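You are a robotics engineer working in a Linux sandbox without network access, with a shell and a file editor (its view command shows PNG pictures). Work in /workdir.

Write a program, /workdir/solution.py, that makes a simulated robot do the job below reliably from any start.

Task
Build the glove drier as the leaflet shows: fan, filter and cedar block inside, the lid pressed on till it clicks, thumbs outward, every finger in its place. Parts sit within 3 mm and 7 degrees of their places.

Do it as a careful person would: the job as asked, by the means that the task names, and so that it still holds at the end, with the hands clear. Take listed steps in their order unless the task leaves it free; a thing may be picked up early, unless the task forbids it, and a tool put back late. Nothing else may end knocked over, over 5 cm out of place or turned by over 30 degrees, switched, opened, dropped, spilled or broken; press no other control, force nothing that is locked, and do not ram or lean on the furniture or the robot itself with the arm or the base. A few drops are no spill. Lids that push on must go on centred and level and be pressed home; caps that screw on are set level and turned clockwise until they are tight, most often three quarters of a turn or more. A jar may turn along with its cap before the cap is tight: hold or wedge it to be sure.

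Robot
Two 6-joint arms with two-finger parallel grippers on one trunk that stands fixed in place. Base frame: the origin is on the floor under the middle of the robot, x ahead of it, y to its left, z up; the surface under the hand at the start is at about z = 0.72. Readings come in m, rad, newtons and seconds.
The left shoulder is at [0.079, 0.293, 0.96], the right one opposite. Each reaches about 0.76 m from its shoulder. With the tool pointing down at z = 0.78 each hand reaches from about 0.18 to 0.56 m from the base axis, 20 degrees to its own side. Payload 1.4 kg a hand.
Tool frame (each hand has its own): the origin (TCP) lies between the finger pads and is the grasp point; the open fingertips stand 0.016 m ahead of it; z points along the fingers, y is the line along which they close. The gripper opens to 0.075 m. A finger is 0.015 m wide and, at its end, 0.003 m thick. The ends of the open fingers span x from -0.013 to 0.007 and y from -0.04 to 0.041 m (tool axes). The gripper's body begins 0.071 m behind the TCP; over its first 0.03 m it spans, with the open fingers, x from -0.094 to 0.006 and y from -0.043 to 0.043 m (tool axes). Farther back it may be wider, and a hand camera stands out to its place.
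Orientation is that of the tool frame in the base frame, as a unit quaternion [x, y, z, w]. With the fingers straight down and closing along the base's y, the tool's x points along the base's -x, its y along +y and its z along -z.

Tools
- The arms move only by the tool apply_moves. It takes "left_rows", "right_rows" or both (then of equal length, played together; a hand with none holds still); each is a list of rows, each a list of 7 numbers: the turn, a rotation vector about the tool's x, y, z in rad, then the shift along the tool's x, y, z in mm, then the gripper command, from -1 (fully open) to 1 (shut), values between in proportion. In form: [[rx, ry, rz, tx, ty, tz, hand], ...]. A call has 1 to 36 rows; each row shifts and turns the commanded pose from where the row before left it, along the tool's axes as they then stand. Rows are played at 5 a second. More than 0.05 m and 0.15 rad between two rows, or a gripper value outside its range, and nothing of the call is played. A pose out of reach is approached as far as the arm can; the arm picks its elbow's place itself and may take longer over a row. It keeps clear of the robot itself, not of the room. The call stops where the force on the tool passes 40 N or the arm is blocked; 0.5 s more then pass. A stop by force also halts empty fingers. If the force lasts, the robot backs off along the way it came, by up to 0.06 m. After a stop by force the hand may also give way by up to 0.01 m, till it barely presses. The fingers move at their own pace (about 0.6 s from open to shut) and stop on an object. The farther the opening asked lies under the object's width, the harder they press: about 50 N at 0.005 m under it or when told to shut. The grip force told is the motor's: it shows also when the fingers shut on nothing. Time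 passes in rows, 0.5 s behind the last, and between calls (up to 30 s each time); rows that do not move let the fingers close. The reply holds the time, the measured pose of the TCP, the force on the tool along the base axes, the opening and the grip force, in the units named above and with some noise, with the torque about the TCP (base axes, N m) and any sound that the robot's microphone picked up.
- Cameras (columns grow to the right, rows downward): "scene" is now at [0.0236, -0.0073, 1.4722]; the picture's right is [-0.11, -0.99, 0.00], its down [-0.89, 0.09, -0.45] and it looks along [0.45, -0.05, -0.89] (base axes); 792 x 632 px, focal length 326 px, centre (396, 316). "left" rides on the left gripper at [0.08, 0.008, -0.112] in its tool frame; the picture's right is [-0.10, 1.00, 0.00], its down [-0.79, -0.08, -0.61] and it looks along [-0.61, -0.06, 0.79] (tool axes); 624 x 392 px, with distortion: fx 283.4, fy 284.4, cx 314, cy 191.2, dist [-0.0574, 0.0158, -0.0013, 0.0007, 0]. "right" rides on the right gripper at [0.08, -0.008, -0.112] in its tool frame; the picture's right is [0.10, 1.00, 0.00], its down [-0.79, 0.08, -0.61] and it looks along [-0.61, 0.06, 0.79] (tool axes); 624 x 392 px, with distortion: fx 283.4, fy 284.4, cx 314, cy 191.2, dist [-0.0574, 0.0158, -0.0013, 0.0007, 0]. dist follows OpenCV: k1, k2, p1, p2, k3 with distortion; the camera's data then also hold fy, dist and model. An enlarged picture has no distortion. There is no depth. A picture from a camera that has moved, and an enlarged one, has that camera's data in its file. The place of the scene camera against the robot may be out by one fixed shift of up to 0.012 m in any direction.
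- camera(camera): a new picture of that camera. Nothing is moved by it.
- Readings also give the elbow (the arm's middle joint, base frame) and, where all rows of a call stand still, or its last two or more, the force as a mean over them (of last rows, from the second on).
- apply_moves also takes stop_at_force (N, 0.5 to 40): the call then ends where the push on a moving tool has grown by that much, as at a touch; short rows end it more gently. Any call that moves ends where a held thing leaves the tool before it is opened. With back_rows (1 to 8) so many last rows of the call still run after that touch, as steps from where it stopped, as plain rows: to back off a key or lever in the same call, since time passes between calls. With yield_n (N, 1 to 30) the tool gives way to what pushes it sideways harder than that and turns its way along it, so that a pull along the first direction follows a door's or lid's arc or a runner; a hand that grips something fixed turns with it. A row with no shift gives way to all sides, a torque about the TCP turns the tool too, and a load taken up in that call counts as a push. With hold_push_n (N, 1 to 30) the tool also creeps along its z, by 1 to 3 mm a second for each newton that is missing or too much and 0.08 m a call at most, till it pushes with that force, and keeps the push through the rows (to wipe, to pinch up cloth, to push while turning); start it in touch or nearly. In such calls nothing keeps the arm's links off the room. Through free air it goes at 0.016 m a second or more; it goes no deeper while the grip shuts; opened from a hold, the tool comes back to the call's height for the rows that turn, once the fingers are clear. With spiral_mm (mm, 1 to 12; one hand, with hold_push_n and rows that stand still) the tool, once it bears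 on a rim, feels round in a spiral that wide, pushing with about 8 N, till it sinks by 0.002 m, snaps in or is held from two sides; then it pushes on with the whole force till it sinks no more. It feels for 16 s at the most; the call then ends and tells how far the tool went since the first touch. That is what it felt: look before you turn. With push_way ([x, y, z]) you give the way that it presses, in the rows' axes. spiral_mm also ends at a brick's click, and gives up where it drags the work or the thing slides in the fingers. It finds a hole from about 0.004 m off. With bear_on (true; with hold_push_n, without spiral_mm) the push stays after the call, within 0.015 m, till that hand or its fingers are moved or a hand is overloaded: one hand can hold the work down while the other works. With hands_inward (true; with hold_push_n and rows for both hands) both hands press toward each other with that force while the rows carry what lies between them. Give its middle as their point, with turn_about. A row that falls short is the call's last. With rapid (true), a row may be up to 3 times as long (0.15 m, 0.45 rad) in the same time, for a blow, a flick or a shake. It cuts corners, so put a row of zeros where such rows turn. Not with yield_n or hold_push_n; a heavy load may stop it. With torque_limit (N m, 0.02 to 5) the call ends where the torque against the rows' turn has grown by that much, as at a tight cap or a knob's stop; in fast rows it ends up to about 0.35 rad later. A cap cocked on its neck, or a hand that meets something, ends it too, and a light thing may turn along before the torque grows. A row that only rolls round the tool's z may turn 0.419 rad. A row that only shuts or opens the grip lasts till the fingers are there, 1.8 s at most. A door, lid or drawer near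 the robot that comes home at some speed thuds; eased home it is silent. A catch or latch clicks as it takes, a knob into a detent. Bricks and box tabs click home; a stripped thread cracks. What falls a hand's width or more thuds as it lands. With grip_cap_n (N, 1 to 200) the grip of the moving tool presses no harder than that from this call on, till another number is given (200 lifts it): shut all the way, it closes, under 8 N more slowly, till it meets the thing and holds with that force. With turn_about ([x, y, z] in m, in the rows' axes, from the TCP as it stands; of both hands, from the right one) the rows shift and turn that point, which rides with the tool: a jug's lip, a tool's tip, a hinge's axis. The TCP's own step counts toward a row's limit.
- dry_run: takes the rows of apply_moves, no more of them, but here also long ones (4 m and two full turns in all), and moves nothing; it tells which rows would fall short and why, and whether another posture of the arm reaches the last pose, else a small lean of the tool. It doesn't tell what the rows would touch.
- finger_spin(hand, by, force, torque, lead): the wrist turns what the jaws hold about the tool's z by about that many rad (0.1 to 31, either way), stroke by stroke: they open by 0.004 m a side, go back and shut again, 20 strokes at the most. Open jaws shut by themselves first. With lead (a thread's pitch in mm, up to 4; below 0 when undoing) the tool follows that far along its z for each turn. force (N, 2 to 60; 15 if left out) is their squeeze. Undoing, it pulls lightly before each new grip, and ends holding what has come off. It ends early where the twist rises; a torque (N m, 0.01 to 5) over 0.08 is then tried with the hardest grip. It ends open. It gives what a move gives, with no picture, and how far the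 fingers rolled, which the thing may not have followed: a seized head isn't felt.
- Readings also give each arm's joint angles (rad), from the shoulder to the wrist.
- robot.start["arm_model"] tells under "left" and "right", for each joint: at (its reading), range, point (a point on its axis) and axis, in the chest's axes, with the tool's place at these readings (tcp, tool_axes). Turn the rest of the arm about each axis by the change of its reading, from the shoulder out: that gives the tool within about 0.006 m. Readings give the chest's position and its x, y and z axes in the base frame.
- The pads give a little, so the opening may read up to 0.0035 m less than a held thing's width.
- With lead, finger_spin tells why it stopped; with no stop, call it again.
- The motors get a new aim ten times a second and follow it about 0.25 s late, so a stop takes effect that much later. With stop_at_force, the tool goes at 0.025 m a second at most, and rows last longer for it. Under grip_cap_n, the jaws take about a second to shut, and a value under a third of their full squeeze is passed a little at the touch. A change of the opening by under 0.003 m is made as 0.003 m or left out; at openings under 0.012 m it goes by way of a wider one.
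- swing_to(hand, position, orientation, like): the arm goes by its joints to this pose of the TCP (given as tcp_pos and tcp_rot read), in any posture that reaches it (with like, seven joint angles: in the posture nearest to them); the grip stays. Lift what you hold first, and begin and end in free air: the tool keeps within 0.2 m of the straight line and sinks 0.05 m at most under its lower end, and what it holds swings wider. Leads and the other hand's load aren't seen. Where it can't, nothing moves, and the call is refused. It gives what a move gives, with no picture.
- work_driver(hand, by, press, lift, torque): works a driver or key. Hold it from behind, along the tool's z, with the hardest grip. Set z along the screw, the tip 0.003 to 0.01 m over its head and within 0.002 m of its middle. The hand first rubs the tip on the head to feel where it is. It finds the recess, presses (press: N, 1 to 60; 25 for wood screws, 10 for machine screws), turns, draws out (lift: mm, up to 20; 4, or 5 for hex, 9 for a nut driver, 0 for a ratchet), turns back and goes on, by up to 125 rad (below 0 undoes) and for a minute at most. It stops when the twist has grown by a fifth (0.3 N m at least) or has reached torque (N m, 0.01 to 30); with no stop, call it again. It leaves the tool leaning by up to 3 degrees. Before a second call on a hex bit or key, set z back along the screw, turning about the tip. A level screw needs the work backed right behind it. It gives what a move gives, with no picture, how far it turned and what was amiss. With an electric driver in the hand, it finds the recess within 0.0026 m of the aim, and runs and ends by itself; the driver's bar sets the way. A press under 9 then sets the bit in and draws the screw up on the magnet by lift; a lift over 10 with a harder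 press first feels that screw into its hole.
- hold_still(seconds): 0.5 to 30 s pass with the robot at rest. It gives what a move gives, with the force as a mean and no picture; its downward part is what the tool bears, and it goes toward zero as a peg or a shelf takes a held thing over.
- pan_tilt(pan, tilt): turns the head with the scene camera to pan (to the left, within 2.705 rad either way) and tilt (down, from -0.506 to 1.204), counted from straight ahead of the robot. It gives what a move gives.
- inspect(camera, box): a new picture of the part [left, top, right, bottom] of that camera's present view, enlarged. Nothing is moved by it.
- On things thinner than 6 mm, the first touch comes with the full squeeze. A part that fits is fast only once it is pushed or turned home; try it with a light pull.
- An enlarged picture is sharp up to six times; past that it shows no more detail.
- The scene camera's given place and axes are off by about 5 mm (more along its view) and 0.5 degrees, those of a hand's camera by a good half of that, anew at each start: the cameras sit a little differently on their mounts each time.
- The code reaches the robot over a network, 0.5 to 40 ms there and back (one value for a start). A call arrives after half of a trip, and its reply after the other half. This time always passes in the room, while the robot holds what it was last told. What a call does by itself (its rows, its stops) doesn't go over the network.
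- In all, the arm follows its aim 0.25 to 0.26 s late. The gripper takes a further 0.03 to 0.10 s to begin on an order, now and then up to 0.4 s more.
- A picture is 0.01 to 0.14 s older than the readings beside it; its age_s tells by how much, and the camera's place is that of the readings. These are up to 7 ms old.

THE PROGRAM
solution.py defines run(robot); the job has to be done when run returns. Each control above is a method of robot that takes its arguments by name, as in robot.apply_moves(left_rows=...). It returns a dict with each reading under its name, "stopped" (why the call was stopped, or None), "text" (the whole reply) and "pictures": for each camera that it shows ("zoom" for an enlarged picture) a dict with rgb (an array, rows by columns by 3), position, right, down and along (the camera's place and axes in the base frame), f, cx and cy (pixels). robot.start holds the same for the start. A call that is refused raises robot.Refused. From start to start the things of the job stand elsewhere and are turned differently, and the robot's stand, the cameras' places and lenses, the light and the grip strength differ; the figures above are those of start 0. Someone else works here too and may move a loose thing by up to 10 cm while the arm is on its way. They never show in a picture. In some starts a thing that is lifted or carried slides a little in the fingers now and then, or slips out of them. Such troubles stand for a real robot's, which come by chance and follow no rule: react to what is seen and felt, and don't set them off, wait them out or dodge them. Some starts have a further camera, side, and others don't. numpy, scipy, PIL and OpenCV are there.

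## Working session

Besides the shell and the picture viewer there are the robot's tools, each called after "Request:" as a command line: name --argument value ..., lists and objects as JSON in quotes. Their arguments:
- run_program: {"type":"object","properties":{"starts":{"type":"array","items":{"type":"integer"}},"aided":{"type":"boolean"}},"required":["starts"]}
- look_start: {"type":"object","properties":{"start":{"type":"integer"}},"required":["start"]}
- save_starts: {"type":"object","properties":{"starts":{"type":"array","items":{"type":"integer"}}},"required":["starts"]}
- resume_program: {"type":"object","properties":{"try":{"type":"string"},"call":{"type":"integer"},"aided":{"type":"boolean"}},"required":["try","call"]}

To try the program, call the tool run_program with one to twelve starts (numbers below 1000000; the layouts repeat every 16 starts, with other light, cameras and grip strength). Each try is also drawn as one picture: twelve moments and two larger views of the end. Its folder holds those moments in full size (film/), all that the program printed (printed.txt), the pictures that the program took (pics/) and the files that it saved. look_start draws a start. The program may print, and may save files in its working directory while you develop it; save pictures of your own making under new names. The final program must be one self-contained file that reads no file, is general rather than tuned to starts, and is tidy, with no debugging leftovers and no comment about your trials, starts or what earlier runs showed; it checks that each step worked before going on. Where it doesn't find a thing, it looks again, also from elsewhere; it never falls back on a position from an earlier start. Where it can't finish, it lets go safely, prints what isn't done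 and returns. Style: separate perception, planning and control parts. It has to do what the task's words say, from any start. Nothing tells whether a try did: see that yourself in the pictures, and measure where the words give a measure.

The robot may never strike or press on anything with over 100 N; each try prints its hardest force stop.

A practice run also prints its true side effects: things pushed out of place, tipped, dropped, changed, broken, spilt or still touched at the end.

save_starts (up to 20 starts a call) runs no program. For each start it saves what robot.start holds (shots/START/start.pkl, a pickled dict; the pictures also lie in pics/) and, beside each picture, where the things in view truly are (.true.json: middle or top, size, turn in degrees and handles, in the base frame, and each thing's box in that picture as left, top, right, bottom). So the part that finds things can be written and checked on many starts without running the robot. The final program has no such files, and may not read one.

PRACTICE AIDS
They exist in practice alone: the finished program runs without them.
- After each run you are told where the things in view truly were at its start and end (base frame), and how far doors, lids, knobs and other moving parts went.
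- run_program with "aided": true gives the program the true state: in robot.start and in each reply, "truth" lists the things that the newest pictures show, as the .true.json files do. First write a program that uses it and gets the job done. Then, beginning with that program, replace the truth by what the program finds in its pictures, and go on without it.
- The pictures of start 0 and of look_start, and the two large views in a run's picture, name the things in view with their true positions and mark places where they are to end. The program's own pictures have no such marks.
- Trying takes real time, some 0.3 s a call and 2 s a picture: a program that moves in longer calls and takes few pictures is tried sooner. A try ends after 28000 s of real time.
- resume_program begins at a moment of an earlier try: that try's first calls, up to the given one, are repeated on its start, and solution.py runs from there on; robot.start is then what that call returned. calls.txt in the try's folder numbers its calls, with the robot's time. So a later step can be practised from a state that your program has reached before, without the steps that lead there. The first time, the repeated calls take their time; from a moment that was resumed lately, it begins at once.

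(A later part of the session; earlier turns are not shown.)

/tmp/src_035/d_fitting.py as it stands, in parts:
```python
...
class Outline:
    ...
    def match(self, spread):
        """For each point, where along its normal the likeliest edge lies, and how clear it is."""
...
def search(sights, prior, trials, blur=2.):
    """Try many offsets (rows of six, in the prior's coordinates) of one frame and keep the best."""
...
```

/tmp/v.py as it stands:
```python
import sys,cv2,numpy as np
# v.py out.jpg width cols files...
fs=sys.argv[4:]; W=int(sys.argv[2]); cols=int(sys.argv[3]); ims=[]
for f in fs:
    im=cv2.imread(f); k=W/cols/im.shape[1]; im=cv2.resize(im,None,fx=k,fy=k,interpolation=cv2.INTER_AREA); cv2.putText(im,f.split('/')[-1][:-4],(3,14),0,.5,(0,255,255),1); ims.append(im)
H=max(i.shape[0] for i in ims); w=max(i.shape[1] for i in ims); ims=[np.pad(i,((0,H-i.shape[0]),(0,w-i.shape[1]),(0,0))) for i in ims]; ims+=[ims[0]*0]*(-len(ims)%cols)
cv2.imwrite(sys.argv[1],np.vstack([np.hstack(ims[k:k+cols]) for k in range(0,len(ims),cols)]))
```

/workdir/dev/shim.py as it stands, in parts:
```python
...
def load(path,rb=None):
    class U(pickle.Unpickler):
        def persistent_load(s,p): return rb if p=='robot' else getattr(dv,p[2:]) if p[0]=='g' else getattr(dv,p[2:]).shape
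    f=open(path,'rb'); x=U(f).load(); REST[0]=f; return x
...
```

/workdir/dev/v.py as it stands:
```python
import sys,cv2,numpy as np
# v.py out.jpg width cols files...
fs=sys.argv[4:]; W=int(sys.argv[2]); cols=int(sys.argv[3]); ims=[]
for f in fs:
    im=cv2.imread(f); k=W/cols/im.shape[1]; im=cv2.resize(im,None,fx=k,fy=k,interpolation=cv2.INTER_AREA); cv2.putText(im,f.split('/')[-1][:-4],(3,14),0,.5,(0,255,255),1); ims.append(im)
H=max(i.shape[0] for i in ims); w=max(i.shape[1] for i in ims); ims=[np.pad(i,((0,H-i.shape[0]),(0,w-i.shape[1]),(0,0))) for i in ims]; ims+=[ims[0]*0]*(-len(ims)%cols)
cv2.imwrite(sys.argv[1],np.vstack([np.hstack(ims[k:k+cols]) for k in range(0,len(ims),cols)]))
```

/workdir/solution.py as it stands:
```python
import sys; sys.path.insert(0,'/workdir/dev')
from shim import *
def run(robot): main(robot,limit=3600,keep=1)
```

```bash
cd /workdir; cat src/e2_survey.py
```

```text
# ======================================================================================
# Perception: finding parts by their colours and silhouettes
# ======================================================================================

PLAIN = ("white", "black")


def hue_masks(view, world):
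    """For each hue of the job, the pixels that show it, after a white balance on the mat and the table."""
    pixels = np.stack(np.meshgrid(*[np.linspace(2, n - 3, 40) for n in view.size]), -1)
    _, expected, which = cast_rays(view.frame.T[:3, 3], view.rays(pixels).reshape(-1, 3), world.bodies())
    ratios = (expected / (view.colours(pixels).reshape(-1, 3) + 1))[(which == 0) | (which == 1)]
    gain = np.median(ratios, 0) if len(ratios) > 20 else np.ones(3)
    on_mat = cv2.dilate(view.paint(np.zeros(view.size[::-1], np.uint8), world.mat.shape, world.mat.T), np.ones((7, 7))) > 0
    hue, sat, value = cv2.split(cv2.cvtColor((view.image * gain).astype(np.float32), cv2.COLOR_RGB2HSV))

    def band(low, high, least_sat, least_value=22):
        return ((hue - low) % 360 < high - low) & (sat > least_sat) & (value > least_value)

    rules = {"rust": band(-10, 26, .47, 30) | band(26, 38, .7, 170), "yellow": band(39, 64, .6, 45) | band(34, 39, .8, 35),
             "teal": band(162, 193, .35) | band(140, 162, .52, 40) | band(110, 162, .25) & ~on_mat,
             "blue": band(193, 232, .35, 30), "purple": band(240, 320, .3),
             "ground": band(85, 155, .17, 38) & (sat < .45) | band(26, 58, .3, 70) | band(26, 58, .25, 130),
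             "white": (value > 85) & (sat < .3), "black": (value <= 85) & (sat < .3) | (value < 32)}
    masks, taken = {}, np.zeros(hue.shape, bool)
    for name, rule in rules.items():
        masks[name], taken = rule & ~taken, rule | taken
    return masks


def opened(mask, size):
    kernel = cv2.getStructuringElement(cv2.MORPH_ELLIPSE, (size, size))
    return cv2.morphologyEx(mask.astype(np.uint8), cv2.MORPH_OPEN, kernel)


def look_alikes(part, hue):
    """The part, or its dark spots, as far as their pixels may pass for a hue."""
    if hue == "black" and part.kind.hue == "white":
        return [Frame(part.T, None, shape) for shape in part.kind.dark_spots]
    return [part] if hue in (*PLAIN, part.kind.hue) else []


def shifted(before, now):
    """Those of the bodies at two times that have no match at the other."""
    def unmatched(bodies, others):
        return [body for body in bodies if not any(other.shape is body.shape and norm(other.middle - body.middle) < 3 * MM
                                                   and other.T[:3, 2] @ body.T[:3, 2] > .99 for other in others)]

    return unmatched(before, now) + unmatched(now, before)


def attitudes(kind, ups):
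    """The ways in which a part of this kind can lie with one of these directions of its own pointing upward."""
    for up in ups:
        order = len(kind.symmetries) if up[2] == 1 else 1
        for yaw in np.arange(0, 2 * np.pi / order - 1e-6, (5 if kind.large else 15) * DEG):
            yield rot(Z * yaw) @ aligning(up, Z)


def tumbles(kind):
    """Directions in a part's axes, spread over all that may point upward once it has fallen."""
    ups = np.array([up for up in itertools.product((-1, 0, 1), repeat=3) if any(up)], float)
    if len(kind.symmetries) > 1:
        ups = ups[(ups[:, 1] == 0) & (ups[:, 0] >= 0) if kind.round else ups @ (2, 1, 0) >= 0]
    return unit(ups[ups[:, 2] > 0] * (.3, .15, 1) if kind.large else ups)


def distinct(kind, guesses, count, apart):
    """The best few of the guesses (score, attitude, middle) that differ in attitude by at least an angle."""
    def differ(A, B):
        return max(np.trace(A @ S[:3, :3] @ B.T) for S in kind.symmetries) < 1 + 2 * np.cos(apart)

    chosen = []
    for guess in sorted(guesses, key=lambda guess: -guess[0]):
        if len(chosen) < count and guess[0] > 0 and all(differ(guess[1], other[1]) for other in chosen):
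            chosen.append(guess)
    return chosen


def best_first(parts):
    return sorted(parts, key=lambda part: -part.merit)


def best_merit(parts):
    return max([part.merit for part in parts], default=0)


class Survey:
    """The parts that one view shows.

    `hands` are the robot's own bodies, which may hide them. A `witness` is another survey of the
    same state of things, whose picture helps to tell how a part lies. An `earlier` survey by the
    same camera, from a time when no part was missing, tells where something has changed.
    """

    PIXEL = 1.6 * MM

    def __init__(self, world, view, hands, witness=None, earlier=None):
        self.world, self.view, self.eye = world, view, view.frame.T[:3, 3]
        self.hands, self.witness = [body.copy() for body in hands], witness
        self.small = view.shrunk(max(round(view.f * self.PIXEL / (self.eye[2] - .72) / 1.15), 1))
        self.hues = hue_masks(self.small, world)
        self.beyond = cv2.dilate(1 - self._cover([world.table], 1).astype(np.uint8), np.ones((7, 7))) > 0
        self.behind = self.beyond | self._cover(world.clutter, 3)
        self.hidden = self._cover([world.plate], 5) | self._cover(hands, 11)
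        self.change, self.stood = (self._change_since(earlier), earlier.stands) if earlier else (None, [])
        self.stands, self._maps = [], {}

    def _change_since(self, earlier):
        """For each pixel, by how much its colour has changed, below 0 if to a darker one; not a number where hidden."""
        change = cv2.GaussianBlur(self.small.image.astype(np.float32) - earlier.small.image, (0, 0), .7)
        change = np.copysign(np.abs(change).max(2), change.sum(2))
        return np.where(self.hidden | earlier.hidden, np.nan, change)

    def _cover(self, bodies, grow):
        mask = np.zeros(self.small.image.shape[:2], np.uint8)
        for body in bodies:
            self.small.paint(mask, body.shape, body.T)
        return cv2.dilate(mask, np.ones((grow, grow))) > 0

    def outline_clutter(self):
        """Wall off the big things behind the mat, strip by strip: the leaflet leans back, those beside it are low."""
        world, other = self.world, ~self.hues["ground"] & ~self._cover([self.world.plate] + self.world.parts, 5)
        _, labels, stats, _ = cv2.connectedComponentsWithStats(1 - opened(other, 9))
        other = (labels == 0) | (stats[labels, cv2.CC_STAT_AREA] < 400)
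        cores, pieces = opened(other & ~self.beyond & ~self.hidden, 45), cv2.connectedComponents(opened(other, 17))[1]
        big = cv2.dilate(cores, np.ones((31, 31))) & np.isin(pieces, pieces[(cores > 0) & (pieces > 0)])
        big = (cv2.dilate(big, np.ones((5, 5))) & other > 0) & ~self.hidden
        points = self.small.at_height(np.argwhere(big)[:, ::-1], world.mat.T[2, 3] - MAT_THICKNESS)
        x, y, _ = carry(inv(world.mat.T), points).T / MM
        solids = []
        for left in range(-600, 600, 30):
            front = np.min(x[(y > left - 3) & (y < left + 33) & (np.abs(y) < 580) & (x > 115)], initial=330) - 3
            top = (front + 130, 270) if abs(left + 15) < 320 else (front - 8, 62)
            solids.append(Solid(np.r_[box((front, 600), (left, left + 30), (-9, -9)),
                                      box((top[0], 600), (left, left + 30), (top[1], top[1]))], WHITE, traced=False))
        world.clutter = [Frame(None, world.mat, Shape(solids), "things at the back")]
        self.behind = self.beyond | self._cover(world.clutter, 3)

    def sees(self, points):
        """Which of the points are in the picture, with nothing known before them."""
        distance, _, _ = cast_rays(self.eye, unit(points - self.eye), self.world.bodies() + self.hands)
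        return self.view.shows(self.view.project(points), 12) & (distance > norm(points - self.eye))

    def _evidence(self, hue, ignoring=None):
        """A map: 1 where the hue is unaccounted for, -1 where the ground shows, about 0 where nothing can be told."""
        others, plain = [part for part in self.world.parts if part is not ignoring], hue in PLAIN
        key = hue, self.behind.sum(), np.array([part.T for part in others]).tobytes()
        if key not in self._maps:
            evidence = np.where(self.behind & ~self._cover(others, 3) | self.hues["ground"], -1, -.15)
            sign = np.where(self.behind, 0 if plain else .4, 1)
            sign[self._cover([body for part in others for body in look_alikes(part, hue)], 5)] = 0
            if self.change is not None:
                told = ((sign < 1) | self._cover(others, 3)) & np.isfinite(self.change)
                novelty = np.select([self.change > 20, self.change < -20], [1, .5 if hue == "white" else 1], -.15)   # or a shadow
                sign = np.where(told & ~self._cover(shifted(self.stood, others), 5), novelty, sign)
            self._maps = {key: np.where(self.hidden, 0, np.where(self.hues[hue], sign, evidence)).astype(np.float32)}
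        return self._maps[key]

    def _slide(self, kind, R, centre, evidence, reach):
        """The best place for a silhouette within `reach` pixels of `centre`, as a guess: (score, attitude, middle)."""
        T = pose(R, centre - R @ kind.shape.centre)
        pixels = self.small.project(carry(T, kind.shape.corners))
        low, high = np.floor(pixels.min(0)).astype(int), np.ceil(pixels.max(0)).astype(int) + 1
        if (high - low).max() > 600:
            return -np.inf, R, centre
        stamp = np.zeros((high - low)[::-1], np.float32)
        View(stamp, self.small.f, self.small.centre - low, self.view.frame).paint(stamp, kind.shape, T)
        window = cv2.warpAffine(evidence, np.c_[np.eye(2), reach - low], tuple(high - low + 2 * reach), flags=cv2.INTER_NEAREST)
        _, best, _, at = cv2.minMaxLoc(cv2.matchTemplate(window, stamp, cv2.TM_CCORR))
        return best, R, self.small.at_height(self.small.project(centre) + at - reach, centre[2])

    def _tilted(self, kind, guess, evidence):
        """A guess with its attitude improved by small turns."""
        for step in np.array([10, 10, 10, 5]) * DEG:
            turned = [self._slide(kind, rot(axis * step) @ guess[1], guess[2], evidence, 5) for axis in (X, -X, Y, -Y, Z, -Z)]
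            guess = max([guess] + turned, key=lambda g: g[0])
        return guess

    def sights(self, part):
        """The part in this picture and in those of the witnesses, each with a camera frame of its own."""
        near = [body for body in self.world.bodies() if norm(body.middle - part.middle) < body.shape.reach + .15]
        view = self.view.cropped(corners_of(part), 36)
        view.frame = view.frame.copy()
        return [(view, [part], near + self.hands)] + (self.witness.sights(part) if self.witness else [])

    def _fill(self, part):
        """How well the colours within and round the part's silhouette bear it out, and how much of it is in view."""
        evidence = self._evidence(part.kind.hue, part)
        inside = self.small.paint(np.zeros(evidence.shape, np.uint8), part.shape, part.T)
        core = np.argwhere(cv2.erode(inside, np.ones((3, 3))))
        if not len(core):
            return 0., 0.
        ring = cv2.dilate(inside, np.ones((9, 9))) > cv2.dilate(inside, np.ones((5, 5)))
        spill, core = (evidence[ring] == 1).sum() / len(core), core[::len(core) // 400 + 1]
        near = [body for body in self.world.parts if body is not part and norm(body.middle - part.middle) < .25]
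        shown = (cast_rays(self.eye, self.small.rays(core[:, ::-1]), [part] + near)[2] < 1) & ~self.hidden[tuple(core.T)]
        values = evidence[tuple(core.T)]
        hits, untold, misses = [(shown & test).mean() for test in (values > 0, values == 0, values == -1)]
        worth, weight = self.witness._fill(part) if self.witness and untold > .1 else (0, 0)
        fill = (hits + untold * (.7 + weight * (worth - .7))) / max(hits + untold + 2 * (misses + spill), .25 * shown.mean(), .01)
        return fill, shown.mean() * self.view.shows(self.view.project(corners_of(part))).mean()

    def rate(self, part, sights=None):
        """How well the part explains the pictures and how much of it is seen, both from 0 to 1."""
        shares, counts = np.array([Outline(*sight, 150).agreement(1.4)[0] for sight in sights or self.sights(part)]).T
        fill, seen = self._fill(part)
        return shares @ counts / max(counts.sum(), 1) * fill, seen

    def _try(self, kind, T, floor=None, eye=None):
        """A part whose pose is fitted to the edges, starting from T, level on a floor or else freely.

        With the `eye` whose picture suggested that pose, what it can't tell is sought in the other pictures.
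        """
        part, free = Part(kind, T), floor is None
        height = 3 * MM if self.witness and free else .1 * MM
        self.world.put_down(part, self.eye if eye is None else eye, floor)
        sights = self.sights(part)
        cameras = [Prior(view.frame, 1.2 * MM, 0) for view, _, _ in sights[1:]]
        if eye is not None:
            search(sights, Prior(part, .01, .3, aligning(Z, part.middle - eye)),
                   grid(0, 0, (.02, .002), (.42, .07), (.42, .07), 0), 2.5)
        for spreads in ((6, 4, 2.5) if self.witness else (4, 2.5), (2, 1.3)):
            if eye is None:
                self.world.put_down(part, self.eye, floor)
            before = part.local
            fit(sights, [Prior(part, (5 * MM, 5 * MM, height), np.array([free, free, 1]) * 8 * DEG)] + cameras, spreads, 120)
            part.keep_spin(before)
        rating, seen = self.rate(part, sights)
        upright = part.T[2, 2] > .7
        plain = rating > .6 and upright and not free and len(self.world.floors(kind, part.middle)) == 1
        part.doubtful, part.floor = seen < .5 or not (plain or self.witness and rating > .68), floor
        part.merit = rating * min(.65 + seen, 4 * seen, 1) * self.world.in_work_area(part.middle) * self.world.has_room(part)
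        part.merit *= 1 - .08 * free - .06 * (not upright) - .1 * (part.T[2, 2] < -.7) - .25 * (not self.world.can_stay(part))
        return part

    def _tipped(self, part):
        """The pose that a part takes if it tips over the mat's edge."""
        part = Part(part.kind, part.T)
        for _ in range(2):
            self.world.let_tip(part)
            self.world.put_down(part, self.eye)
        return part.T

    def _explain(self, kind, blob):
        """Poses for a part of this kind on a blob of pixels: level ones first, and the wilder ones while none is good."""
        evidence, low, high = self._evidence(kind.hue), blob.min(0), blob.max(0)
        ways = self.small.rays(blob[::len(blob) // 60 + 1])
        distances = np.minimum(cast_rays(self.eye, ways, [self.world.mat, self.world.table] + self.world.parts)[0], 2)
        backdrop = max(np.median(self.eye[2] + distances * ways[:, 2]), self.world.mat.T[2, 3])
        centre = self.small.at_height((low + high) / 2, backdrop + .02)
        size = self.small.f * kind.shape.reach / norm(centre - self.eye)
        if len(blob) < size ** 2 * (.3 if kind.large else .04) or ways[:, 2].mean() > -.3 or not self.world.in_work_area(centre):
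            return []
        reach = int(max((high - low).max() / 2 - size / 2, size * .7))

        def guesses(ups):
            return sorted((self._slide(kind, R, centre, evidence, reach) for R in attitudes(kind, ups)), key=lambda g: -g[0])

        def posed(guess):
            return pose(guess[1], guess[2] - guess[1] @ kind.shape.centre)

        level = guesses(kind.ups)
        level = [guess for guess in level if guess[0] > max(.7 * level[0][0], 0)]
        level = level[:4] + [guess for guess in level[4:] if guess[1][2, 2] > .9][:1]
        tried = [self._try(kind, posed(guess), floor) for guess in level for floor in self.world.floors(kind, guess[2])]
        if len(blob) < .12 * size ** 2:
            return tried
        if best_merit(tried) < .88 and not kind.large:
            astride = [part for part in best_first(tried) if np.ptp(self.world.ground(corners_of(part)))]
            tried += [self._try(kind, self._tipped(part)) for part in astride[:4]]
        if best_merit(tried) < .75 and kind is not BASE:
            rough = distinct(kind, level + guesses(tumbles(kind)), 12, 30 * DEG)
            tilted = distinct(kind, [self._tilted(kind, guess, evidence) for guess in rough], 6, 15 * DEG)
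            tried += [self._try(kind, posed(guess)) for guess in tilted + level[:2]]
        if best_merit(tried) < .7 and self.witness:
            tried += [self._try(kind, part.T, eye=self.eye) for part in best_first(tried)[:5]]
        if 0 < best_merit(tried) < .88 and not kind.large:
            part = best_first(tried)[0]
            poses = [part.turned_over(axis) for axis in ((X, Y, Z) if len(kind.symmetries) == 1 else (X,))]
            tried += [self._try(kind, T, part.floor) for T in poses if T[2, 2] > -.9]
        return tried

    def _follow_up(self, hint, eye):
        """Poses about one that was suggested from another eye, and about its rivals."""
        tried = []
        for part in [hint] + hint.rivals:
            if best_merit(tried) < .75:
                tried += [self._try(part.kind, part.T, part.floor), self._try(part.kind, part.T, eye=eye)]
        return tried

    def _wrong_way_round(self, part):
        """Whether the fan shows its flat face where its dark, open one should be, or the other way round."""
        if part.kind is not FAN:
            return False
        view, _, scene = max(self.sights(part), key=lambda sight: abs(unit(sight[0].frame.T[:3, 3] - part.middle) @ part.T[:3, 2]))
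        eye = view.frame.T[:3, 3]
        shows_top = (eye - part.middle) @ part.T[:3, 2] > 0
        rings = carry(part.T, np.array([lathe([(radius, 24 * shows_top)], sides=48) for radius in (25, 19, 15)]) * MM)
        distances = cast_rays(eye, unit(rings - eye).reshape(-1, 3), scene + [part])[0].reshape(3, -1)
        rim, *inside = view.colours(view.project(rings)).sum(-1)[:, (distances > norm(rings - eye) - 2 * MM).all(0)]
        return len(rim) > 12 and (np.median(np.min(inside, 0) / (rim + 1)) < .6) != shows_top

    def _settle_on(self, tried):
        """The best of the poses tried for a part, with its rivals."""
        part, *others = best_first(tried)
        guesses = distinct(part.kind, [(other.merit, other.T[:3, :3], other) for other in tried], 6, 15 * DEG)
        part.rivals = [other for _, _, other in guesses[1:]]
        if not self.witness and part.merit < .88:
            part.doubtful |= any(other.merit > part.merit - .12 and abs(other.T[2, 2] - part.T[2, 2]) > .3 for other in others)
        # Both ends of the filter and of the cedar block look alike; the top is the end that a toppling thing falls to.
        if part.kind in (FILTER, CEDAR) and (part.T[2, 2] < -.7 or 0 < part.T[2, 2] < .7) or self._wrong_way_round(part):
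            part.T = part.turned_over(X)
        return part

    def find(self, wanted, hints=(), least=.33):
        """Add parts of the wanted kinds to the world, one for each time that a kind is listed, best matches first.

        The `hints` are parts as the witness has suggested them.
        """
        wanted, known = list(wanted), {}
        for hue in ("rust", "yellow", "teal", "purple", "blue", *PLAIN):
            while any(kind.hue == hue for kind in wanted):
                signs = self._evidence(hue) > .45
                joined = cv2.dilate(opened(signs, 3 if hue in PLAIN else 2), np.ones((5, 5)))
                count, labels = cv2.connectedComponents(joined)
                blobs = [cv2.findNonZero(((labels == k) & signs).astype(np.uint8))[:, 0] for k in range(1, count)]
                groups = [[]]
                for kind in dict.fromkeys(kind for kind in wanted if kind.hue == hue):
                    leads = [((kind, blob.tobytes()), self._explain, kind, blob) for blob in blobs]
                    leads += [(hint, self._follow_up, hint, self.witness.eye) for hint in hints if hint.kind is kind]
                    for key, method, *arguments in leads:
                        if key not in known:
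                            known[key] = method(*arguments)
                        groups.append(known[key])
                tried = max(groups, key=best_merit)
                if best_merit(tried) < least * (1.3 if hue in PLAIN else 1):
                    break
                part = self._settle_on(tried)
                self.world.parts.append(part)
                wanted.remove(part.kind)
                known = {key: tried for key, tried in known.items()
                         if all(norm(other.middle - part.middle) > 2 * part.shape.reach for other in tried)}

    def promise(self, points, kinds):
        """For points on the table, how likely it is that a part of these kinds is there without having been found."""
        unexplained = np.max([opened(self._evidence(kind.hue) > .45, 3) for kind in kinds], 0).astype(np.float32)
        nearby = cv2.remap(cv2.blur(unexplained, (17, 17)), self.small.project(points)[None].astype(np.float32), None, 0)[0]
        covered = Obstacles(self.world.parts).gaps(points[:, None], 0., .01) < 0
        return np.where(covered, 0, 1 + 20 * ~self.sees(points) + 300 * nearby)

    def confirms(self, part, earlier):
        """Whether a part is where it is thought to be, for all that this and an earlier view by the same camera show."""
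        if self._wrong_way_round(part):
            return False
        inside = self._cover([part], 3) & ~self.hidden & ~earlier.hidden
        change = np.abs(self.small.image[inside].astype(int) - earlier.small.image[inside]).max(1, initial=0)
        if (change > 30).sum() <= .02 * len(change) and not part.doubtful:
            return True
        rating, seen = self.rate(part)
        return rating > .35 or seen < .3

    def find_in(self, seat):
        """Add the part that sits in a seat, or on its mouth, to the world, if there is one."""
        tried = []
        for gap in np.array([0, .5, 1]) * seat.kind.sinks:
            part = Part(seat.kind, moved(seat.T, gap * Z))
            fit(self.sights(part), [Prior(part, 1.5 * MM, 3 * DEG)], (6, 4, 2, 1.3), 120)
            part.keep_spin(seat.T)
            if self._wrong_way_round(part):
                part.T = part.turned_over(X)
            rating, seen = self.rate(part)
            part.merit, part.doubtful = rating * (seen > .3) * (1 if gap else 1.1), rating < .6
            tried.append(part)
        self.world.parts += [part for part in best_first(tried)[:1] if part.merit > .5]

    def relocate(self, base, holders):
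        """Find the drier again, with all that is built into it, if it has been shifted."""
        built, before, found = [part for part in self.world.parts if part.hangs_from(base)], base.T, []
        for seat in holders[1:]:   # what was seen rocking in its seat has settled since
            seat.part.T = seat.T
        coarse, fine = [(view, built, self.world.bodies() + self.hands) for view in (self.small, self.view)]
        for reach in (0, .02, .12):
            base.T = before
            prior = Prior(base, (.05, .05, 0), (0, 0, .3))
            if reach:
                search([coarse], prior, grid((reach, .004), (reach, .004), 0, 0, 0, (.1 + 3 * reach, .03)))
                fit([coarse], [prior], (4, 3))
            fit([fine], [prior], (3, 2, 1.3), 120)
            shares, counts = np.array(Outline(*fine, 120).agreement()).T
            found.append((shares @ counts / max(counts.sum(), 1) - reach / 2, base.T))
            if shares @ counts > .55 * counts.sum():
                break
        share, base.T = max(found, key=lambda pair: pair[0])
        if share < .25:
            base.T = before
            raise Trouble("the drier can't be made out")
        fit([fine], [seated_prior(seat) for seat in holders], (4, 2.5, 1.3), 120)
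```

```bash
cd /workdir; ls pics data | head -60; ls runs | head -30
```

```text
data:
m0.pkl
m13.pkl
m17.pkl
m19.pkl
m21.pkl
m23.pkl
m25.pkl
m26.pkl
m3.pkl

pics:
002_start0
003_start0
004_start0
004_start13
004_start3
005_start0
006_start0
007_start16
008_start0
009_start0
010_start0
011_start0
012_start0
013_start0
014_start0
015_start0
016_start0
017_start0
018_start0
019_start17
019_start19
019_start21
019_start23
019_start25
019_start26
020_start0
021_start0
022_start0
023_start0
024_start0
```

```bash
cd /workdir; cat > /tmp/t7.py <<'E'
import pickle,cv2,numpy as np
img,f,c,T,truth=pickle.load(open('data/m0.pkl','rb'))
print(img.shape)
E
python /tmp/t7.py; ls runs/002_start0 runs/002_start0/pics runs/003_start0 runs/003_start0/pics 2>/dev/null | head -50; ls /tmp/*leaf* 2>/dev/null
```

```text
(631, 1980, 3)
runs/002_start0:
calls.txt
film
film.png
pics
printed.txt
solution.py

runs/002_start0/pics:
000_left.json
000_left.png
000_right.json
000_right.png
000_scene.json
000_scene.png
001_zoom.json
001_zoom.png
002_zoom.json
002_zoom.png
003_zoom.json
003_zoom.png
004_zoom.json
004_zoom.png
005_zoom.json
005_zoom.png
006_zoom.json
006_zoom.png
007_zoom.json
007_zoom.png
008_zoom.json
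008_zoom.png
009_zoom.json
009_zoom.png
010_zoom.json
010_zoom.png
011_zoom.json
011_zoom.png
012_zoom.json
012_zoom.png
013_zoom.json
013_zoom.png
014_zoom.json
014_zoom.png

runs/003_start0:
calls.txt
film
film.png
pics
printed.txt
```

```bash
cd /workdir; grep -n inspect runs/002_start0/solution.py runs/003_start0/solution.py | cut -c1-220; python dev/v.py /tmp/o.jpg 330 5 runs/002_start0/pics/0*_zoom.png && echo ok
```

```text
runs/002_start0/solution.py:6:        r=robot.inspect(camera="scene",box=b)
runs/002_start0/solution.py:9:    r=robot.inspect(camera="left",box=[0,0,312,196])
runs/002_start0/solution.py:11:    r=robot.inspect(camera="left",box=[60,110,310,250])
runs/002_start0/solution.py:12:    r=robot.inspect(camera="left",box=[290,0,530,150])
runs/002_start0/solution.py:13:    r=robot.inspect(camera="right",box=[250,30,490,210])
runs/003_start0/solution.py:10:        print(r['text'] if name in('dry_run','inspect','camera') or n[0]<1 else [l for l in r['text'].split('\n') if not l.startswith(('right','chest','head'))])
runs/003_start0/solution.py:22:    T('inspect',camera='left',box=[200,100,400,225])
ok
```

View /tmp/o.jpg

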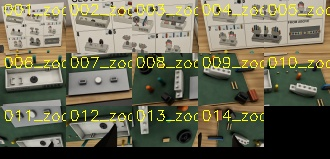

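```bash
cd /workdir; python dev/v.py /tmp/o.jpg 1500 2 runs/002_start0/pics/00[2345]_zoom.png && echo ok
```

```text
ok
```

View /tmp/o.jpg

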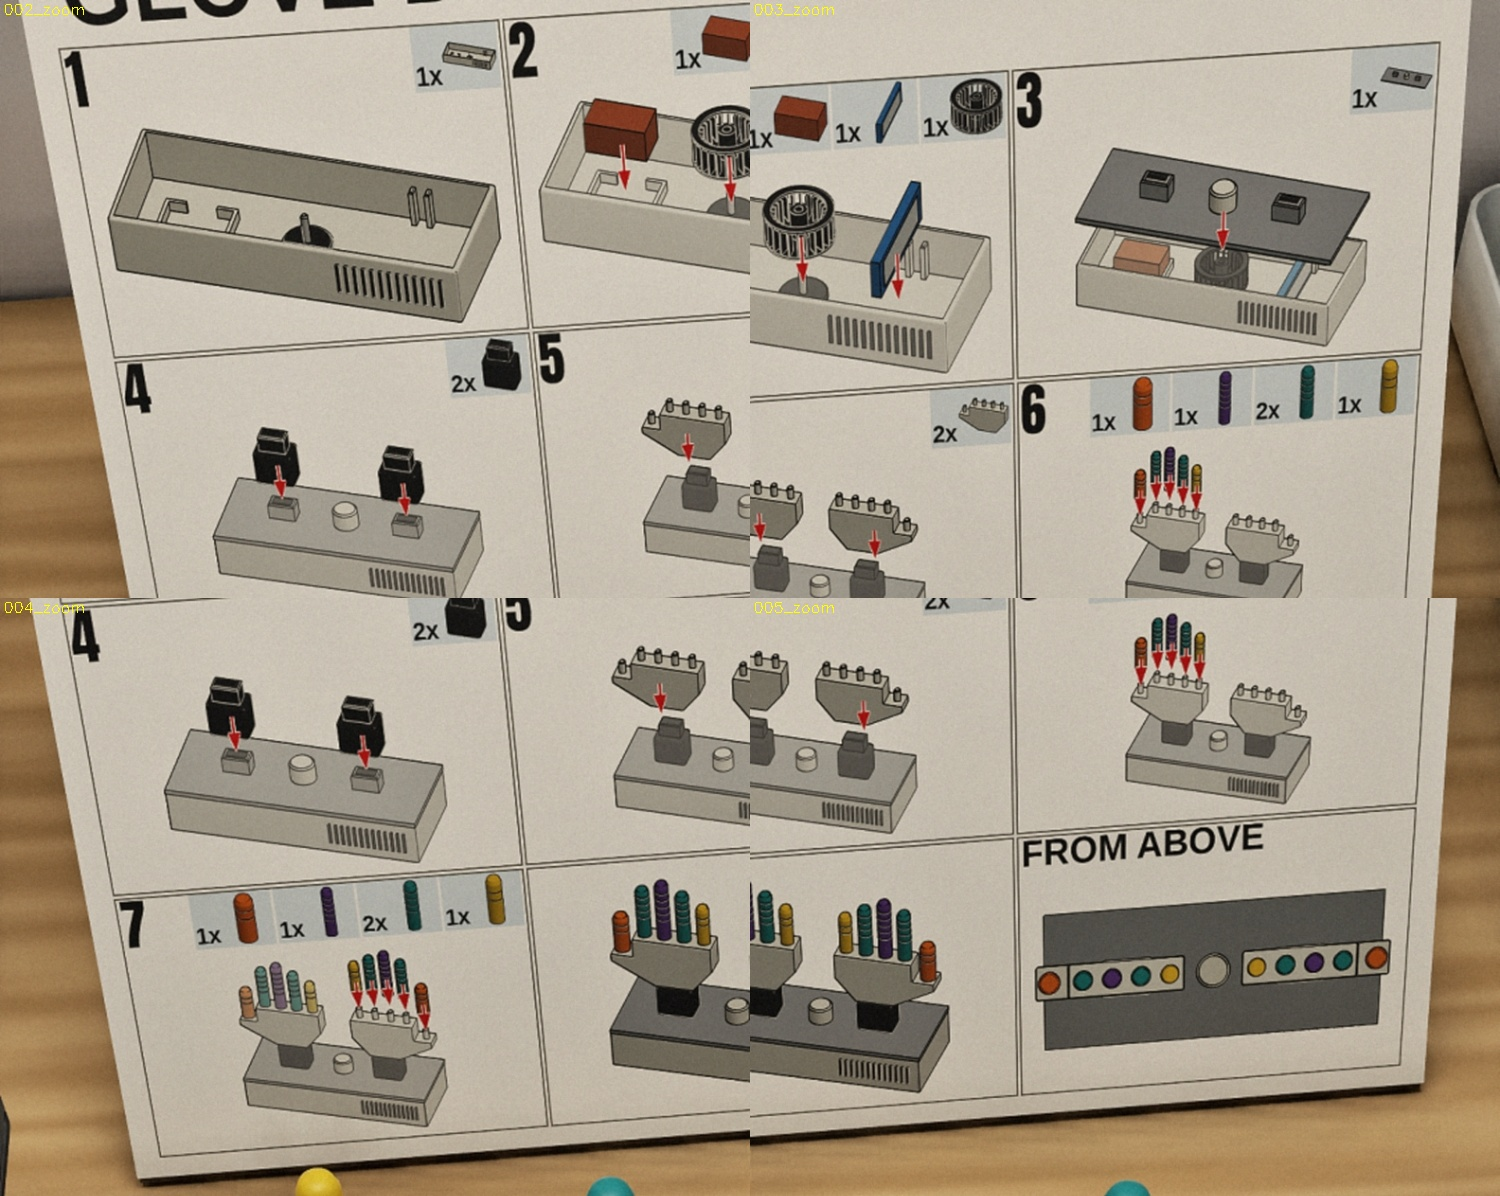

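```bash
cd /workdir; cat dev/mv.py | head -30; python dev/mv.py 'runs/036*' 2>&1 | cut -c1-200 | head -40; python dev/mv.py '036*' 2>&1 | cut -c1-200 | head -40
```

```text
# true jumps of things that aren't being handled, between successive looks
import sys; sys.path.insert(0,'/workdir/dev')
from lk import *
for d in sorted(glob.glob('/workdir/runs/'+sys.argv[1])):
    out=[]; prev=None; ph=None
    for f in sorted(glob.glob(d+'/lk/*.pkl')):
        try: l=Look(f)
        except Exception as e: break
        if not l.truth: continue
        cur=l.truth; h=l.arm.held and l.arm.held.kind
        if prev:
            for t in cur:
                same=[o for o in prev if o['name']==t['name']]
                if not same or len(same)<sum(o['name']==t['name'] for o in cur) or TK.get(t['name']) in (h,ph): continue
                dd=min(norm(np.array(o['centre'])-t['centre']) for o in same)
                if dd>.012: out.append(f"{l.tag[-3:]} {t['name'][:9]} {dd*1000:.0f} t{t.get('tilt')} ({l.c1[-8:]});")
        prev,ph=cur,h
    if out: print(d[-11:],*out)
036_start95 035 fan wheel 55 t0 (als>.see); 110 little fi 23 t11 (ting.see); 111 little fi 23 t0 (see_load);
```

```bash
cd /workdir; f(){ grep -B$3 -A4 "$2" runs/036_start$1/log.txt | sed 's/ tool [^ ]* ag//; s/ cpu.*//' | cut -c1-170; echo; }; f 92 "wrist tube isn't where" 3; f 97 "thumb isn't where" 3; f 99 "thumb isn't where" 3; f 98 "finger isn't where" 3; f 95 "drier isn't seen" 9
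```

```text
   [18] 0.79 0.67/194 d 0.1/0.8 p[1.5 0.1 20.6] r[0.7 -0.5 -0.2] e-t[9.1 4.8 -0.4] y59.0 t1
   [19] 0.83 0.93/280 d 1.1/0.3  e-t[9.0 5.6 0.5] y59.0 t0
  confirms wrist tube False 0.32 1.0
!! t=233 the wrist tube isn't where it was
  TRUE wrist tube [381.7 417.3 754.0] rel [-97.0 462.0 25.0] tilt 16
  over wrist tube 0.74 [381.3 417.1 754.0] tilt 16
   [20] 0.87
  closer [381.3 417.1 754.0] wrist tube -> wrist tube 0.67 [380.9 417.0 753.3] tilt 16 e-t[7.9 5.0 -0.7] y106.0 t16

   [12] 0.78
  closer [375.5 -292.0 757.3] wrist tube -> wrist tube 0.74 [374.2 -291.1 758.0] tilt 0 e-t[-0.8 -0.1 0.0] y162.0 t0
  confirms thumb False 0.34 1.0
!! t=128 the thumb isn't where it was
  over thumb 0.83 [593.3 -414.8 744.0] tilt 0
   [13] 0.74
  closer [593.3 -414.8 744.0] thumb -> thumb 0.87 [593.8 -413.3 744.0] tilt 0 
== cedar block t=134 palm@[374.7 -413.8 768.0] right z[0.0 0.0 -1.0] y[1.0 0.0 0.0] STOP[439.6 -333.9 729.0][0.0 0.0 1.0]

  closer [570.5 430.8 741.0] fan -> fan 0.88 [570.3 430.9 741.0] tilt 0 e-t[3.3 -6.1 0.0] y135.0 t0
  confirms thumb False 0.1 1.0
  confirms palm True 0.49 1.0
!! t=144 the thumb isn't where it was
  TRUE thumb tube [248.6 282.9 753.0] rel [-224.0 289.0 24.0] tilt 0
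  over thumb 0.71 [249.4 283.5 753.0] tilt 0
   [14] 0.78
  closer [249.4 283.5 753.0] thumb -> thumb 0.74 [247.4 283.3 753.0] tilt 0 e-t[1.4 -5.7 -0.0] y-86.0 t0

   [119] 0.87 0.90/320 d 0.3/0.4  e-t[-0.4 0.6 -0.2] y-104.0 t0
   seated [0.2 1.2 0.4]
  confirms medium finger False 0.11 0.49
!! t=933 the medium finger isn't where it was
  TRUE medium finger tube [525.3 57.9 761.0] rel [105.0 108.0 32.7] tilt 0
  over medium finger 0.23 [559.3 64.0 728.0] tilt 90
   [120] 0.75
  closer [559.3 64.0 728.0] medium finger -> medium finger? 0.68 [524.9 58.6 761.0] tilt 0 e-t[-0.1 0.6 0.0] y-116.0 t0

   seated [0.1 1.2 0.2]
== left index finger t=945 medium finger@[583.3 -161.2 752.0] right z[-0.6 0.0 -0.8] y[-0.0 -1.0 -0.0] 
   [105] 0.73 0.72/320 d 0.4/0.1  
   [106] 0.67 0.53/320 d 0.4/0.1  
   [107] 0.67 0.53/320 d 0.3/1.1  
   [108] 0.82 0.65/320 d 0.6/0.9 p[-1.1 0.7 28.5] r[-1.1 0.5 0.1] 
   [109] 0.80 0.62/320 d 0.2/0.1 p[-0.1 0.6 22.3] r[0.1 -0.1 0.1] 
   spiral 2 p[1.1 1.4 16.7] r[-0.1 0.2 0.0] -> p[11.4 14.6 14.4] r[4.1 -1.6 1.1] [2.4, 3.4, 6.3]  
   [110] 0.52 0.65/320 d 0.2/0.5 p[7.3 13.1 17.8] r[5.4 -2.9 3.9] 
!! t=987 left index finger: the drier isn't seen where it was
   [111] 0.63 0.62/320 d 1.2/0.4 p[5.9 11.7 44.7] r[5.5 -3.2 4.0] 
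   [112] 0.63 0.59/320 d 3.4/2.4 p[1.2 0.7 18.8] r[1.9 1.1 -0.1] 
   [113] 0.69 0.88/320 d 1.8/0.4  
== left index finger t=1019 medium finger@[284.7 -127.1 761.1] left z[-0.3 0.0 -1.0] y[0.0 1.0 0.0] 
```

```bash
cd /workdir; cat > /tmp/t8.py <<'E'
import re,glob,numpy as np,collections
rows=collections.defaultdict(list)
for f in sorted(glob.glob('runs/03[0-6]_start*/log.txt')):
    for b in open(f).read().split('\n== ')[1:]:
        name=re.match(r'(.*?) t=',b).group(1); name=name.replace('left ','').replace('right ','')
        L=b.split('\n')
        for i,l in enumerate(L):
            m=re.match(r'\s+spiral (\S+) p\[(.*?)\] r\[.*?\] -> p\[(.*?)\] r\[(.*?)\] \[(.*?)\]',l)
            if m:
                p0,p1=(np.array(m.group(k).split(),float) for k in (2,3))
                nxt=re.search(r'p\[(.*?)\]',L[i+1]); p2=np.array(nxt.group(1).split(),float) if nxt else p1
                rows[name].append((f[5:-8],p0,p1,p2,m.group(5),sum('spiral' in x for x in L[:i])))
for n,r in rows.items():
    far=[x for x in r if np.hypot(*x[2][:2])>4]
    print(n,len(r),'far',len(far))
    if 'finger' in n or 'thumb' in n:
        for x in r: print('    ',x[0],x[1],'->',x[2],'seen',x[3],x[4],x[5])
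E
python /tmp/t8.py; grep -c "^== .*\(finger\|thumb\) t=" runs/03[0-6]_start*/log.txt | cut -d: -f2 | paste -sd+ | bc
```

```text
cedar block 43 far 2
fan 23 far 0
wrist tube 25 far 0
index finger 11 far 3
     031_start56 [-2.5  0.7 22.4] -> [-6.   1.3 22.3] seen [ 7.2 -6.6 42.8] -0.1, -1.0, 4.2 0
     031_start62 [-0.3  1.  14.1] -> [ 0.1  0.1 -0.2] seen [ 0.6  0.5 -0.6] 1.0, 0.7, 4.4 0
     031_start62 [ 0.4  0.  16.4] -> [ 0.   2.3 -0.8] seen [-0.2  0.3  0.2] -1.3, -0.4, 4.6 0
     032_start66 [-0.3 -0.5 16.3] -> [-0.5  0.3  1.6] seen [-0.5  0.4  1. ] -0.3, 0.3, 2.0 0
     032_start73 [ 0.3 -0.  16.4] -> [0.9 0.7 1.6] seen [ 0.1 -0.2  0.6] -0.1, 1.0, 3.4 0
     033_start77 [ 0.1 -0.8 15.7] -> [-0.1  1.3  0. ] seen [0.4 0.6 0.6] -0.1, 0.4, 2.5 0
     034_start82 [ 0.5  0.5 14.1] -> [1.5 1.2 1. ] seen [ 0.2 -0.4  0.8] 1.0, -1.4, 5.3 0
     034_start83 [ 0.7 -0.1 16. ] -> [2.4 0.8 1.2] seen [0.4 0.4 1. ] -0.7, 0.8, 2.8 0
     034_start87 [-0.1 -0.4 15.3] -> [-0.5 -3.3  4.6] seen [-0.1 -0.2  1.9] -0.2, 0.0, 1.0 0
     036_start95 [ 1.1  1.4 16.7] -> [11.4 14.6 14.4] seen [ 7.3 13.1 17.8] 2.4, 3.4, 6.3 0
     036_start95 [-0.  -0.4 15.1] -> [-3.3 -2.4  1.8] seen [-0.1 -0.1  1.5] -0.4, -0.9, 1.3 0
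lid 13 far 3
palm 11 far 0
thumb 10 far 3
     031_start62 [-0.8 -0.4 14.1] -> [-1.8 -0.6 -0.1] seen [-0.2  0.  -0.2] 0.2, 1.2, 0.5 0
     032_start68 [ 0.6 -0.2 16.5] -> [ 1.8 -0.1 -1.4] seen [0.2 0.2 0.3] 0.8, -1.1, 4.1 0
     032_start69 [-1.3  0.6 13.9] -> [ 2.5  0.8 -2.5] seen [-0.   0.4  0.2] -1.5, 0.5, 2.3 0
     034_start87 [-0.9 -1.  15. ] -> [-4.1  8.3  6.6] seen [-3.5  8.1  7.3] -0.7, 0.5, 2.2 0
     036_start94 [ 0.6  0.2 17.4] -> [ 2.5  5.  -3.3] seen [ 1.   4.3 -5.2] -3.0, 0.6, 2.8 0
     036_start94 [ 0.3  0.6 15.4] -> [-0.3  1.6 -2.1] seen [ 0.1  0.2 -0.4] 0.8, -0.4, 2.8 0
     036_start95 [ 0.7 -0.6 14.4] -> [ 0.2  0.2 -2.1] seen [ 0.5 -0.5  0.6] -0.5, -0.4, 0.1 0
     036_start96 [ 1.2 -0.1 14.3] -> [-0.8  0.4 -1. ] seen [0.3 0.2 1.5] -3.8, -2.2, 2.9 0
     036_start97 [ 0.7  0.1 14.3] -> [-1.7 -0.1 -0.9] seen [ 0.7 -0.4  0.9] 0.6, -0.7, 6.4 0
     036_start99 [ 0.6  0.4 16.3] -> [ 0.5  4.1 -1.7] seen [-0.5  0.1  1.2] -3.9, 0.2, 1.7 0
ring finger 10 far 3
     031_start62 [-0.1  0.9 16.7] -> [-1.  -0.2  1. ] seen [-0.6 -0.1  1.1] -3.3, 2.6, 2.4 0
     031_start62 [ 1.7  0.2 16.9] -> [ 1.7 -1.5 16.1] seen [ 2.5 -0.8 16.5] -0.3, -0.4, 3.8 0
     031_start62 [-0.2  0.5 15.5] -> [ 1.  -0.2 -0.5] seen [ 0.4 -0.3  0.9] -1.0, -0.5, 4.1 1
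     033_start75 [ 0.2  0.3 15.5] -> [-0.1 -4.4  1. ] seen [ 0.3 -0.5  1.3] 2.3, -0.7, 7.3 0
     033_start77 [-0.1 -0.2 15.2] -> [-0.6 -1.6 -0.2] seen [-0.4 -0.   0.7] -3.6, -2.1, 3.7 0
     034_start82 [ 0.3 -0.5 16.3] -> [ 0.6 -2.1  1.2] seen [-0.1 -0.5  2.1] 1.7, 0.7, 9.7 0
     034_start84 [-0.6  0.1 15.5] -> [-1.3 -3.8  1.2] seen [-0.4 -0.6  1.1] 1.0, 0.4, 4.9 0
     034_start84 [-0.   0.2 13.6] -> [-4.1 -1.4  0.7] seen [-0.9  0.2  1.2] -0.8, 5.0, 3.3 0
     034_start85 [-0.8 -0.1 17.2] -> [ 0.4 -2.7  0.2] seen [ 0.1 -0.2  0.7] -2.3, 1.1, 3.6 0
     036_start99 [ 0.3  0.4 15. ] -> [ 1.5 -3.4  2.4] seen [-0.1 -0.3  1.6] -5.6, 2.3, 3.2 0
little finger 17 far 4
     031_start62 [ 0.4 -0.3 14.9] -> [ 0.8 -3.6  0.2] seen [ 0.1 -0.2  0.8] -1.9, -1.7, 1.0 0
     032_start66 [-0.1  0.1 14.4] -> [-0.1 -1.5  0.2] seen [-0.4  0.1  0.9] -1.4, -1.5, 3.6 0
     032_start69 [-0.6  1.2 15.3] -> [3.2 1.3 0.2] seen [-0.3 -0.3  0.4] -0.4, -0.5, 7.9 0
     033_start75 [ 1.  -0.1 15.8] -> [ 3.1  0.3 -0.1] seen [ 0.2 -0.   1. ] -3.1, -3.7, 3.4 0
     033_start76 [-1.  -0.8 17. ] -> [-1.9  1.3  0.2] seen [0.5 0.3 0.8] 1.6, 0.0, 3.6 0
     033_start77 [ 0.6  1.7 14.8] -> [ 2.8 -0.   0.1] seen [0.7 0.4 0.4] -0.8, -1.0, 1.3 0
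     034_start80 [-0.3  0.3 15.9] -> [1.6 0.6 0.1] seen [ 0.2 -0.3  1.5] -0.3, 0.5, 2.3 0
     034_start81 [-0.2 -0.2 14.6] -> [-2.3 -0.6  0.4] seen [-0.2  0.1  1.2] -1.8, 0.2, 3.4 0
     034_start82 [ 0.3 -0.4 17.8] -> [ 5.4 -7.2 16.9] seen [ 3.  -5.1 18. ] -3.3, 1.5, 3.4 0
     034_start82 [ 1.  -0.8 18. ] -> [ 3.4 -5.3 17.4] seen [ 0.1  0.3 19. ] -2.1, 1.1, 2.5 1
     034_start82 [ 1.3 -1.2 18.2] -> [ 5.6 -8.  17.1] seen [ 3.1 -6.7 17.1] -2.9, 1.1, 3.3 2
     034_start83 [ 0.6 -0.7 16.8] -> [ 3.2  1.1 17.3] seen [-0.4  0.7 17.5] -0.6, -0.1, 4.9 0
     034_start85 [-0.5 -0.4 14.5] -> [ 1.6 -1.1 -0.4] seen [ 0.4 -0.3  0.9] -1.8, 0.9, 4.8 0
     034_start85 [ 0.7 -0.8 15.4] -> [-0.5 -4.  -0.6] seen [-0.2 -0.1  0.7] -3.5, -2.7, 3.6 0
     036_start97 [-0.6 -0.2 13.7] -> [-2.7  1.  -0.5] seen [ 0.6 -0.6 -0.7] -3.6, -1.7, 1.7 0
     036_start98 [ 0.7 -0.4 14.2] -> [ 0.2 -1.9 -0.5] seen [-0.3 -0.3  1. ] -0.5, -0.3, 3.6 0
     036_start99 [ 0.7 -0.6 17.9] -> [ 2.2 -0.9  0. ] seen [-0.  -0.3  1.4] -4.0, 1.9, 2.0 0
middle finger 20 far 1
     031_start64 [ 0.   0.6 16.1] -> [-0.4  0.8  1.7] seen [-0.   0.1 -0.4] -0.8, -0.4, 3.2 0
     032_start65 [ 0.4  0.  15.8] -> [ 1.4 -1.1  0.5] seen [ 0.3 -0.1  1. ] -1.1, 0.4, 2.8 0
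     032_start66 [-0.4  0.1 15.2] -> [ 0.4 -1.4  1.1] seen [ 0.8 -0.2  0.8] 2.2, 1.2, 5.3 0
     032_start69 [-0.8 -1.  14.5] -> [ 2.  -0.5  1.2] seen [0.6 0.1 0.7] -1.6, 0.0, 4.7 0
     032_start73 [ 0.2  0.7 14.3] -> [-1.  -1.1 -0.6] seen [-0.5  0.3  0.3] -2.4, -0.5, 3.7 0
     033_start76 [ 0.3  0.3 14.8] -> [-0.1 -2.2  0.4] seen [ 0.2 -0.3  1. ] -0.3, -0.9, 3.5 0
     033_start77 [ 0.   0.1 15.1] -> [-0.4  1.1  0.2] seen [-0.7  0.4  1.2] -2.4, 1.6, -0.5 0
     034_start81 [-0.8  1.  14.7] -> [-0.7 -1.   0.3] seen [-1.1  0.1  1.3] 0.4, 0.2, 5.8 0
     034_start81 [ 0.  -0.7 15.5] -> [-1.2 -1.6  0.3] seen [-0.  -0.2  0.9] 1.0, -0.5, 5.5 0
     034_start82 [ 0.6 -0.  16.2] -> [-0.1 -1.   0.7] seen [ 0.3 -0.4  0.6] 0.2, 1.5, 5.5 0
     034_start83 [ 0.6  0.5 16.4] -> [ 2.  -0.8  1. ] seen [ 0.5 -0.   1.5] -5.0, 1.2, 1.8 0
     034_start83 [-0.3 -0.2 16.3] -> [-1.2 -0.6  1.3] seen [-0.6 -0.1  1. ] 0.1, -0.3, 2.0 0
     034_start84 [ 0.5 -0.2 15.6] -> [-0.6 -1.   0. ] seen [-0.2 -0.   0.7] -0.8, 0.0, 3.8 0
     034_start87 [ 0.4 -0.  13.6] -> [-1.  -2.6  0.7] seen [-0.5 -0.   1. ] -4.7, -1.8, 1.4 0
     036_start92 [-0.8 -0.2 16. ] -> [ 0.2 -2.   0.5] seen [ 0.2 -0.3  1.1] 3.8, -0.4, 4.8 0
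     036_start94 [ 0.5 -0.4 15.6] -> [ 0.8 -0.7 -0.1] seen [-0.  -0.3  1.1] -3.5, 1.7, 1.1 0
     036_start95 [ 0.7  0.4 16.8] -> [-0.6  0.7  0.3] seen [ 0.2 -0.1  1. ] 0.3, -0.8, 2.7 0
     036_start98 [-0.3  0.7 14.1] -> [ 0.7 -1.   1.1] seen [ 0.7 -0.4  1.1] 1.0, -0.7, 5.3 0
     036_start99 [ 1.7 -0.4 16.9] -> [ 3.8 -3.1 17. ] seen [ 3.1 -2.1 17.5] 0.4, 0.2, 6.1 0
     036_start99 [-0.9  0.1 16.1] -> [-1.5 -0.1  1.5] seen [-0.1 -0.   1.1] -0.1, 0.3, 2.7 0bash: bc: command not found
```

```bash
cd /workdir; for r in 029 030 031 032 033 034 036; do echo "$r $(head -c 300 runs/${r}_start*/solution.py | grep -o 'main(robot.*' | sort -u) starts $(ls -d runs/${r}_* | wc -l): $(grep -h '^!!' runs/${r}_*/log.txt | grep -i 'left the\|leaves\|slid\|shifted' | cut -c4-90 | tr '\n' ';')"; done | cut -c1-900; cat dev/inject.py
```

```text
029 main(robot,stop=0,limit=500) starts 4: 
030  starts 1: 
031 main(robot,troubles=8,limit=2400) starts 4: t=104 cedar block: the right arm was stopped: stopped in row 7 (right hand): the held t;t=999 right index finger: the right index finger has shifted in the fingers;t=273 lid: the right arm was stopped: stopped in row 6 (right hand): the held thing lef;t=1336 right middle finger: the right middle finger has shifted in the fingers;
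032 main(robot,troubles=12,limit=2800) starts 8: t=824 right palm: the right arm was stopped: stopped in row 8 (right hand): the held th;t=180 cedar block: the right arm was stopped: stopped in row 18 (right hand): the held ;t=165 cedar block: the left arm was stopped: stopped in row 24 (left hand): the held th;t=494 lid: the right arm was stopped: stopped in row 13 (right hand): the held thing le;t=1244 right ring finger: the left arm was stopped: stopped in row 9 (left hand): the h;t=1497 right index finger: the left arm was stopped: stopped in row 1 (left hand): the ;t=967 right palm: the left arm was stopped: stopped in row 24 (left hand): the held thi;
033 main(robot,limit=4200,keep=1,drops=.55) starts 4: 
034 main(robot,limit=3600,keep=1,drops=.14) starts 8: t=907 right palm: the right arm was stopped: stopped in row 31 (right hand): the held t;t=892 left little finger: the left little finger has shifted in the fingers;t=772 lid: the right arm was stopped: stopped in row 9 (right hand): the held thing lef;t=1087 right palm: the right arm was stopped: stopped in row 5 (right hand): the held t;
036 main(robot,limit=3600,keep=1) starts 8: t=675 left thumb: the left thumb has shifted in the fingers;
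# dev only: let parts go on the way to their seats, and skip seats that fail
from shim import *
def arm(p,first,robot):
    rng=np.random.default_rng(int(abs(robot.start['left_tcp_pos'][0]*1e4+robot.start['right_tcp_pos'][1]*1e6))); done={}; on=[0]
    Builder.MOST_SETBACKS=5
    @wrap(Placing,'approach')
    def _(old,s):
        on[0]=rng.random()<p*(2 if s.kind in (FAN,PALM,FILTER) else 1) and list(done.values()).count(s.part.kind)<3; old(s)
    @wrap(Arm,'follow')
    def _(old,s,path,free=True):
        if not (on[0] and s.held): return old(s,path,free)
        on[0]=0; k=int(rng.uniform(.1,1)*len(path)); done[len(done)]=s.held.kind
        old(s,path[:max(k+1,3)],free); log('  DROP',s.held.name,'rel',r1(s.held.middle-CUR[0].place.world.all_of(BASE)[0].T[:3,3]))
        s.set_grip(min(s.width+.01,OPEN)); s.set_grip(0); raise Trouble('injected drop')
    @wrap(Workplace,'_likeliest_spot')
    def _(old,s): return old(s) if len(s.looks)<10 else None
    @wrap(Builder,'carry_on')
    def _(old,s):
        while True:
            try: return old(s)
            except Trouble as t:
                if not s.left_to_do(): raise
                seat=s.left_to_do()[0]; log('!! SKIP',seat.name,t); s.free_hands()
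                under=lambda x:x is seat or x.holder is not None and under(x.holder)
                s.steps=[x for x in s.steps if not under(x)]
                for k in s.place.missing(): s.place.kinds.remove(k)
```

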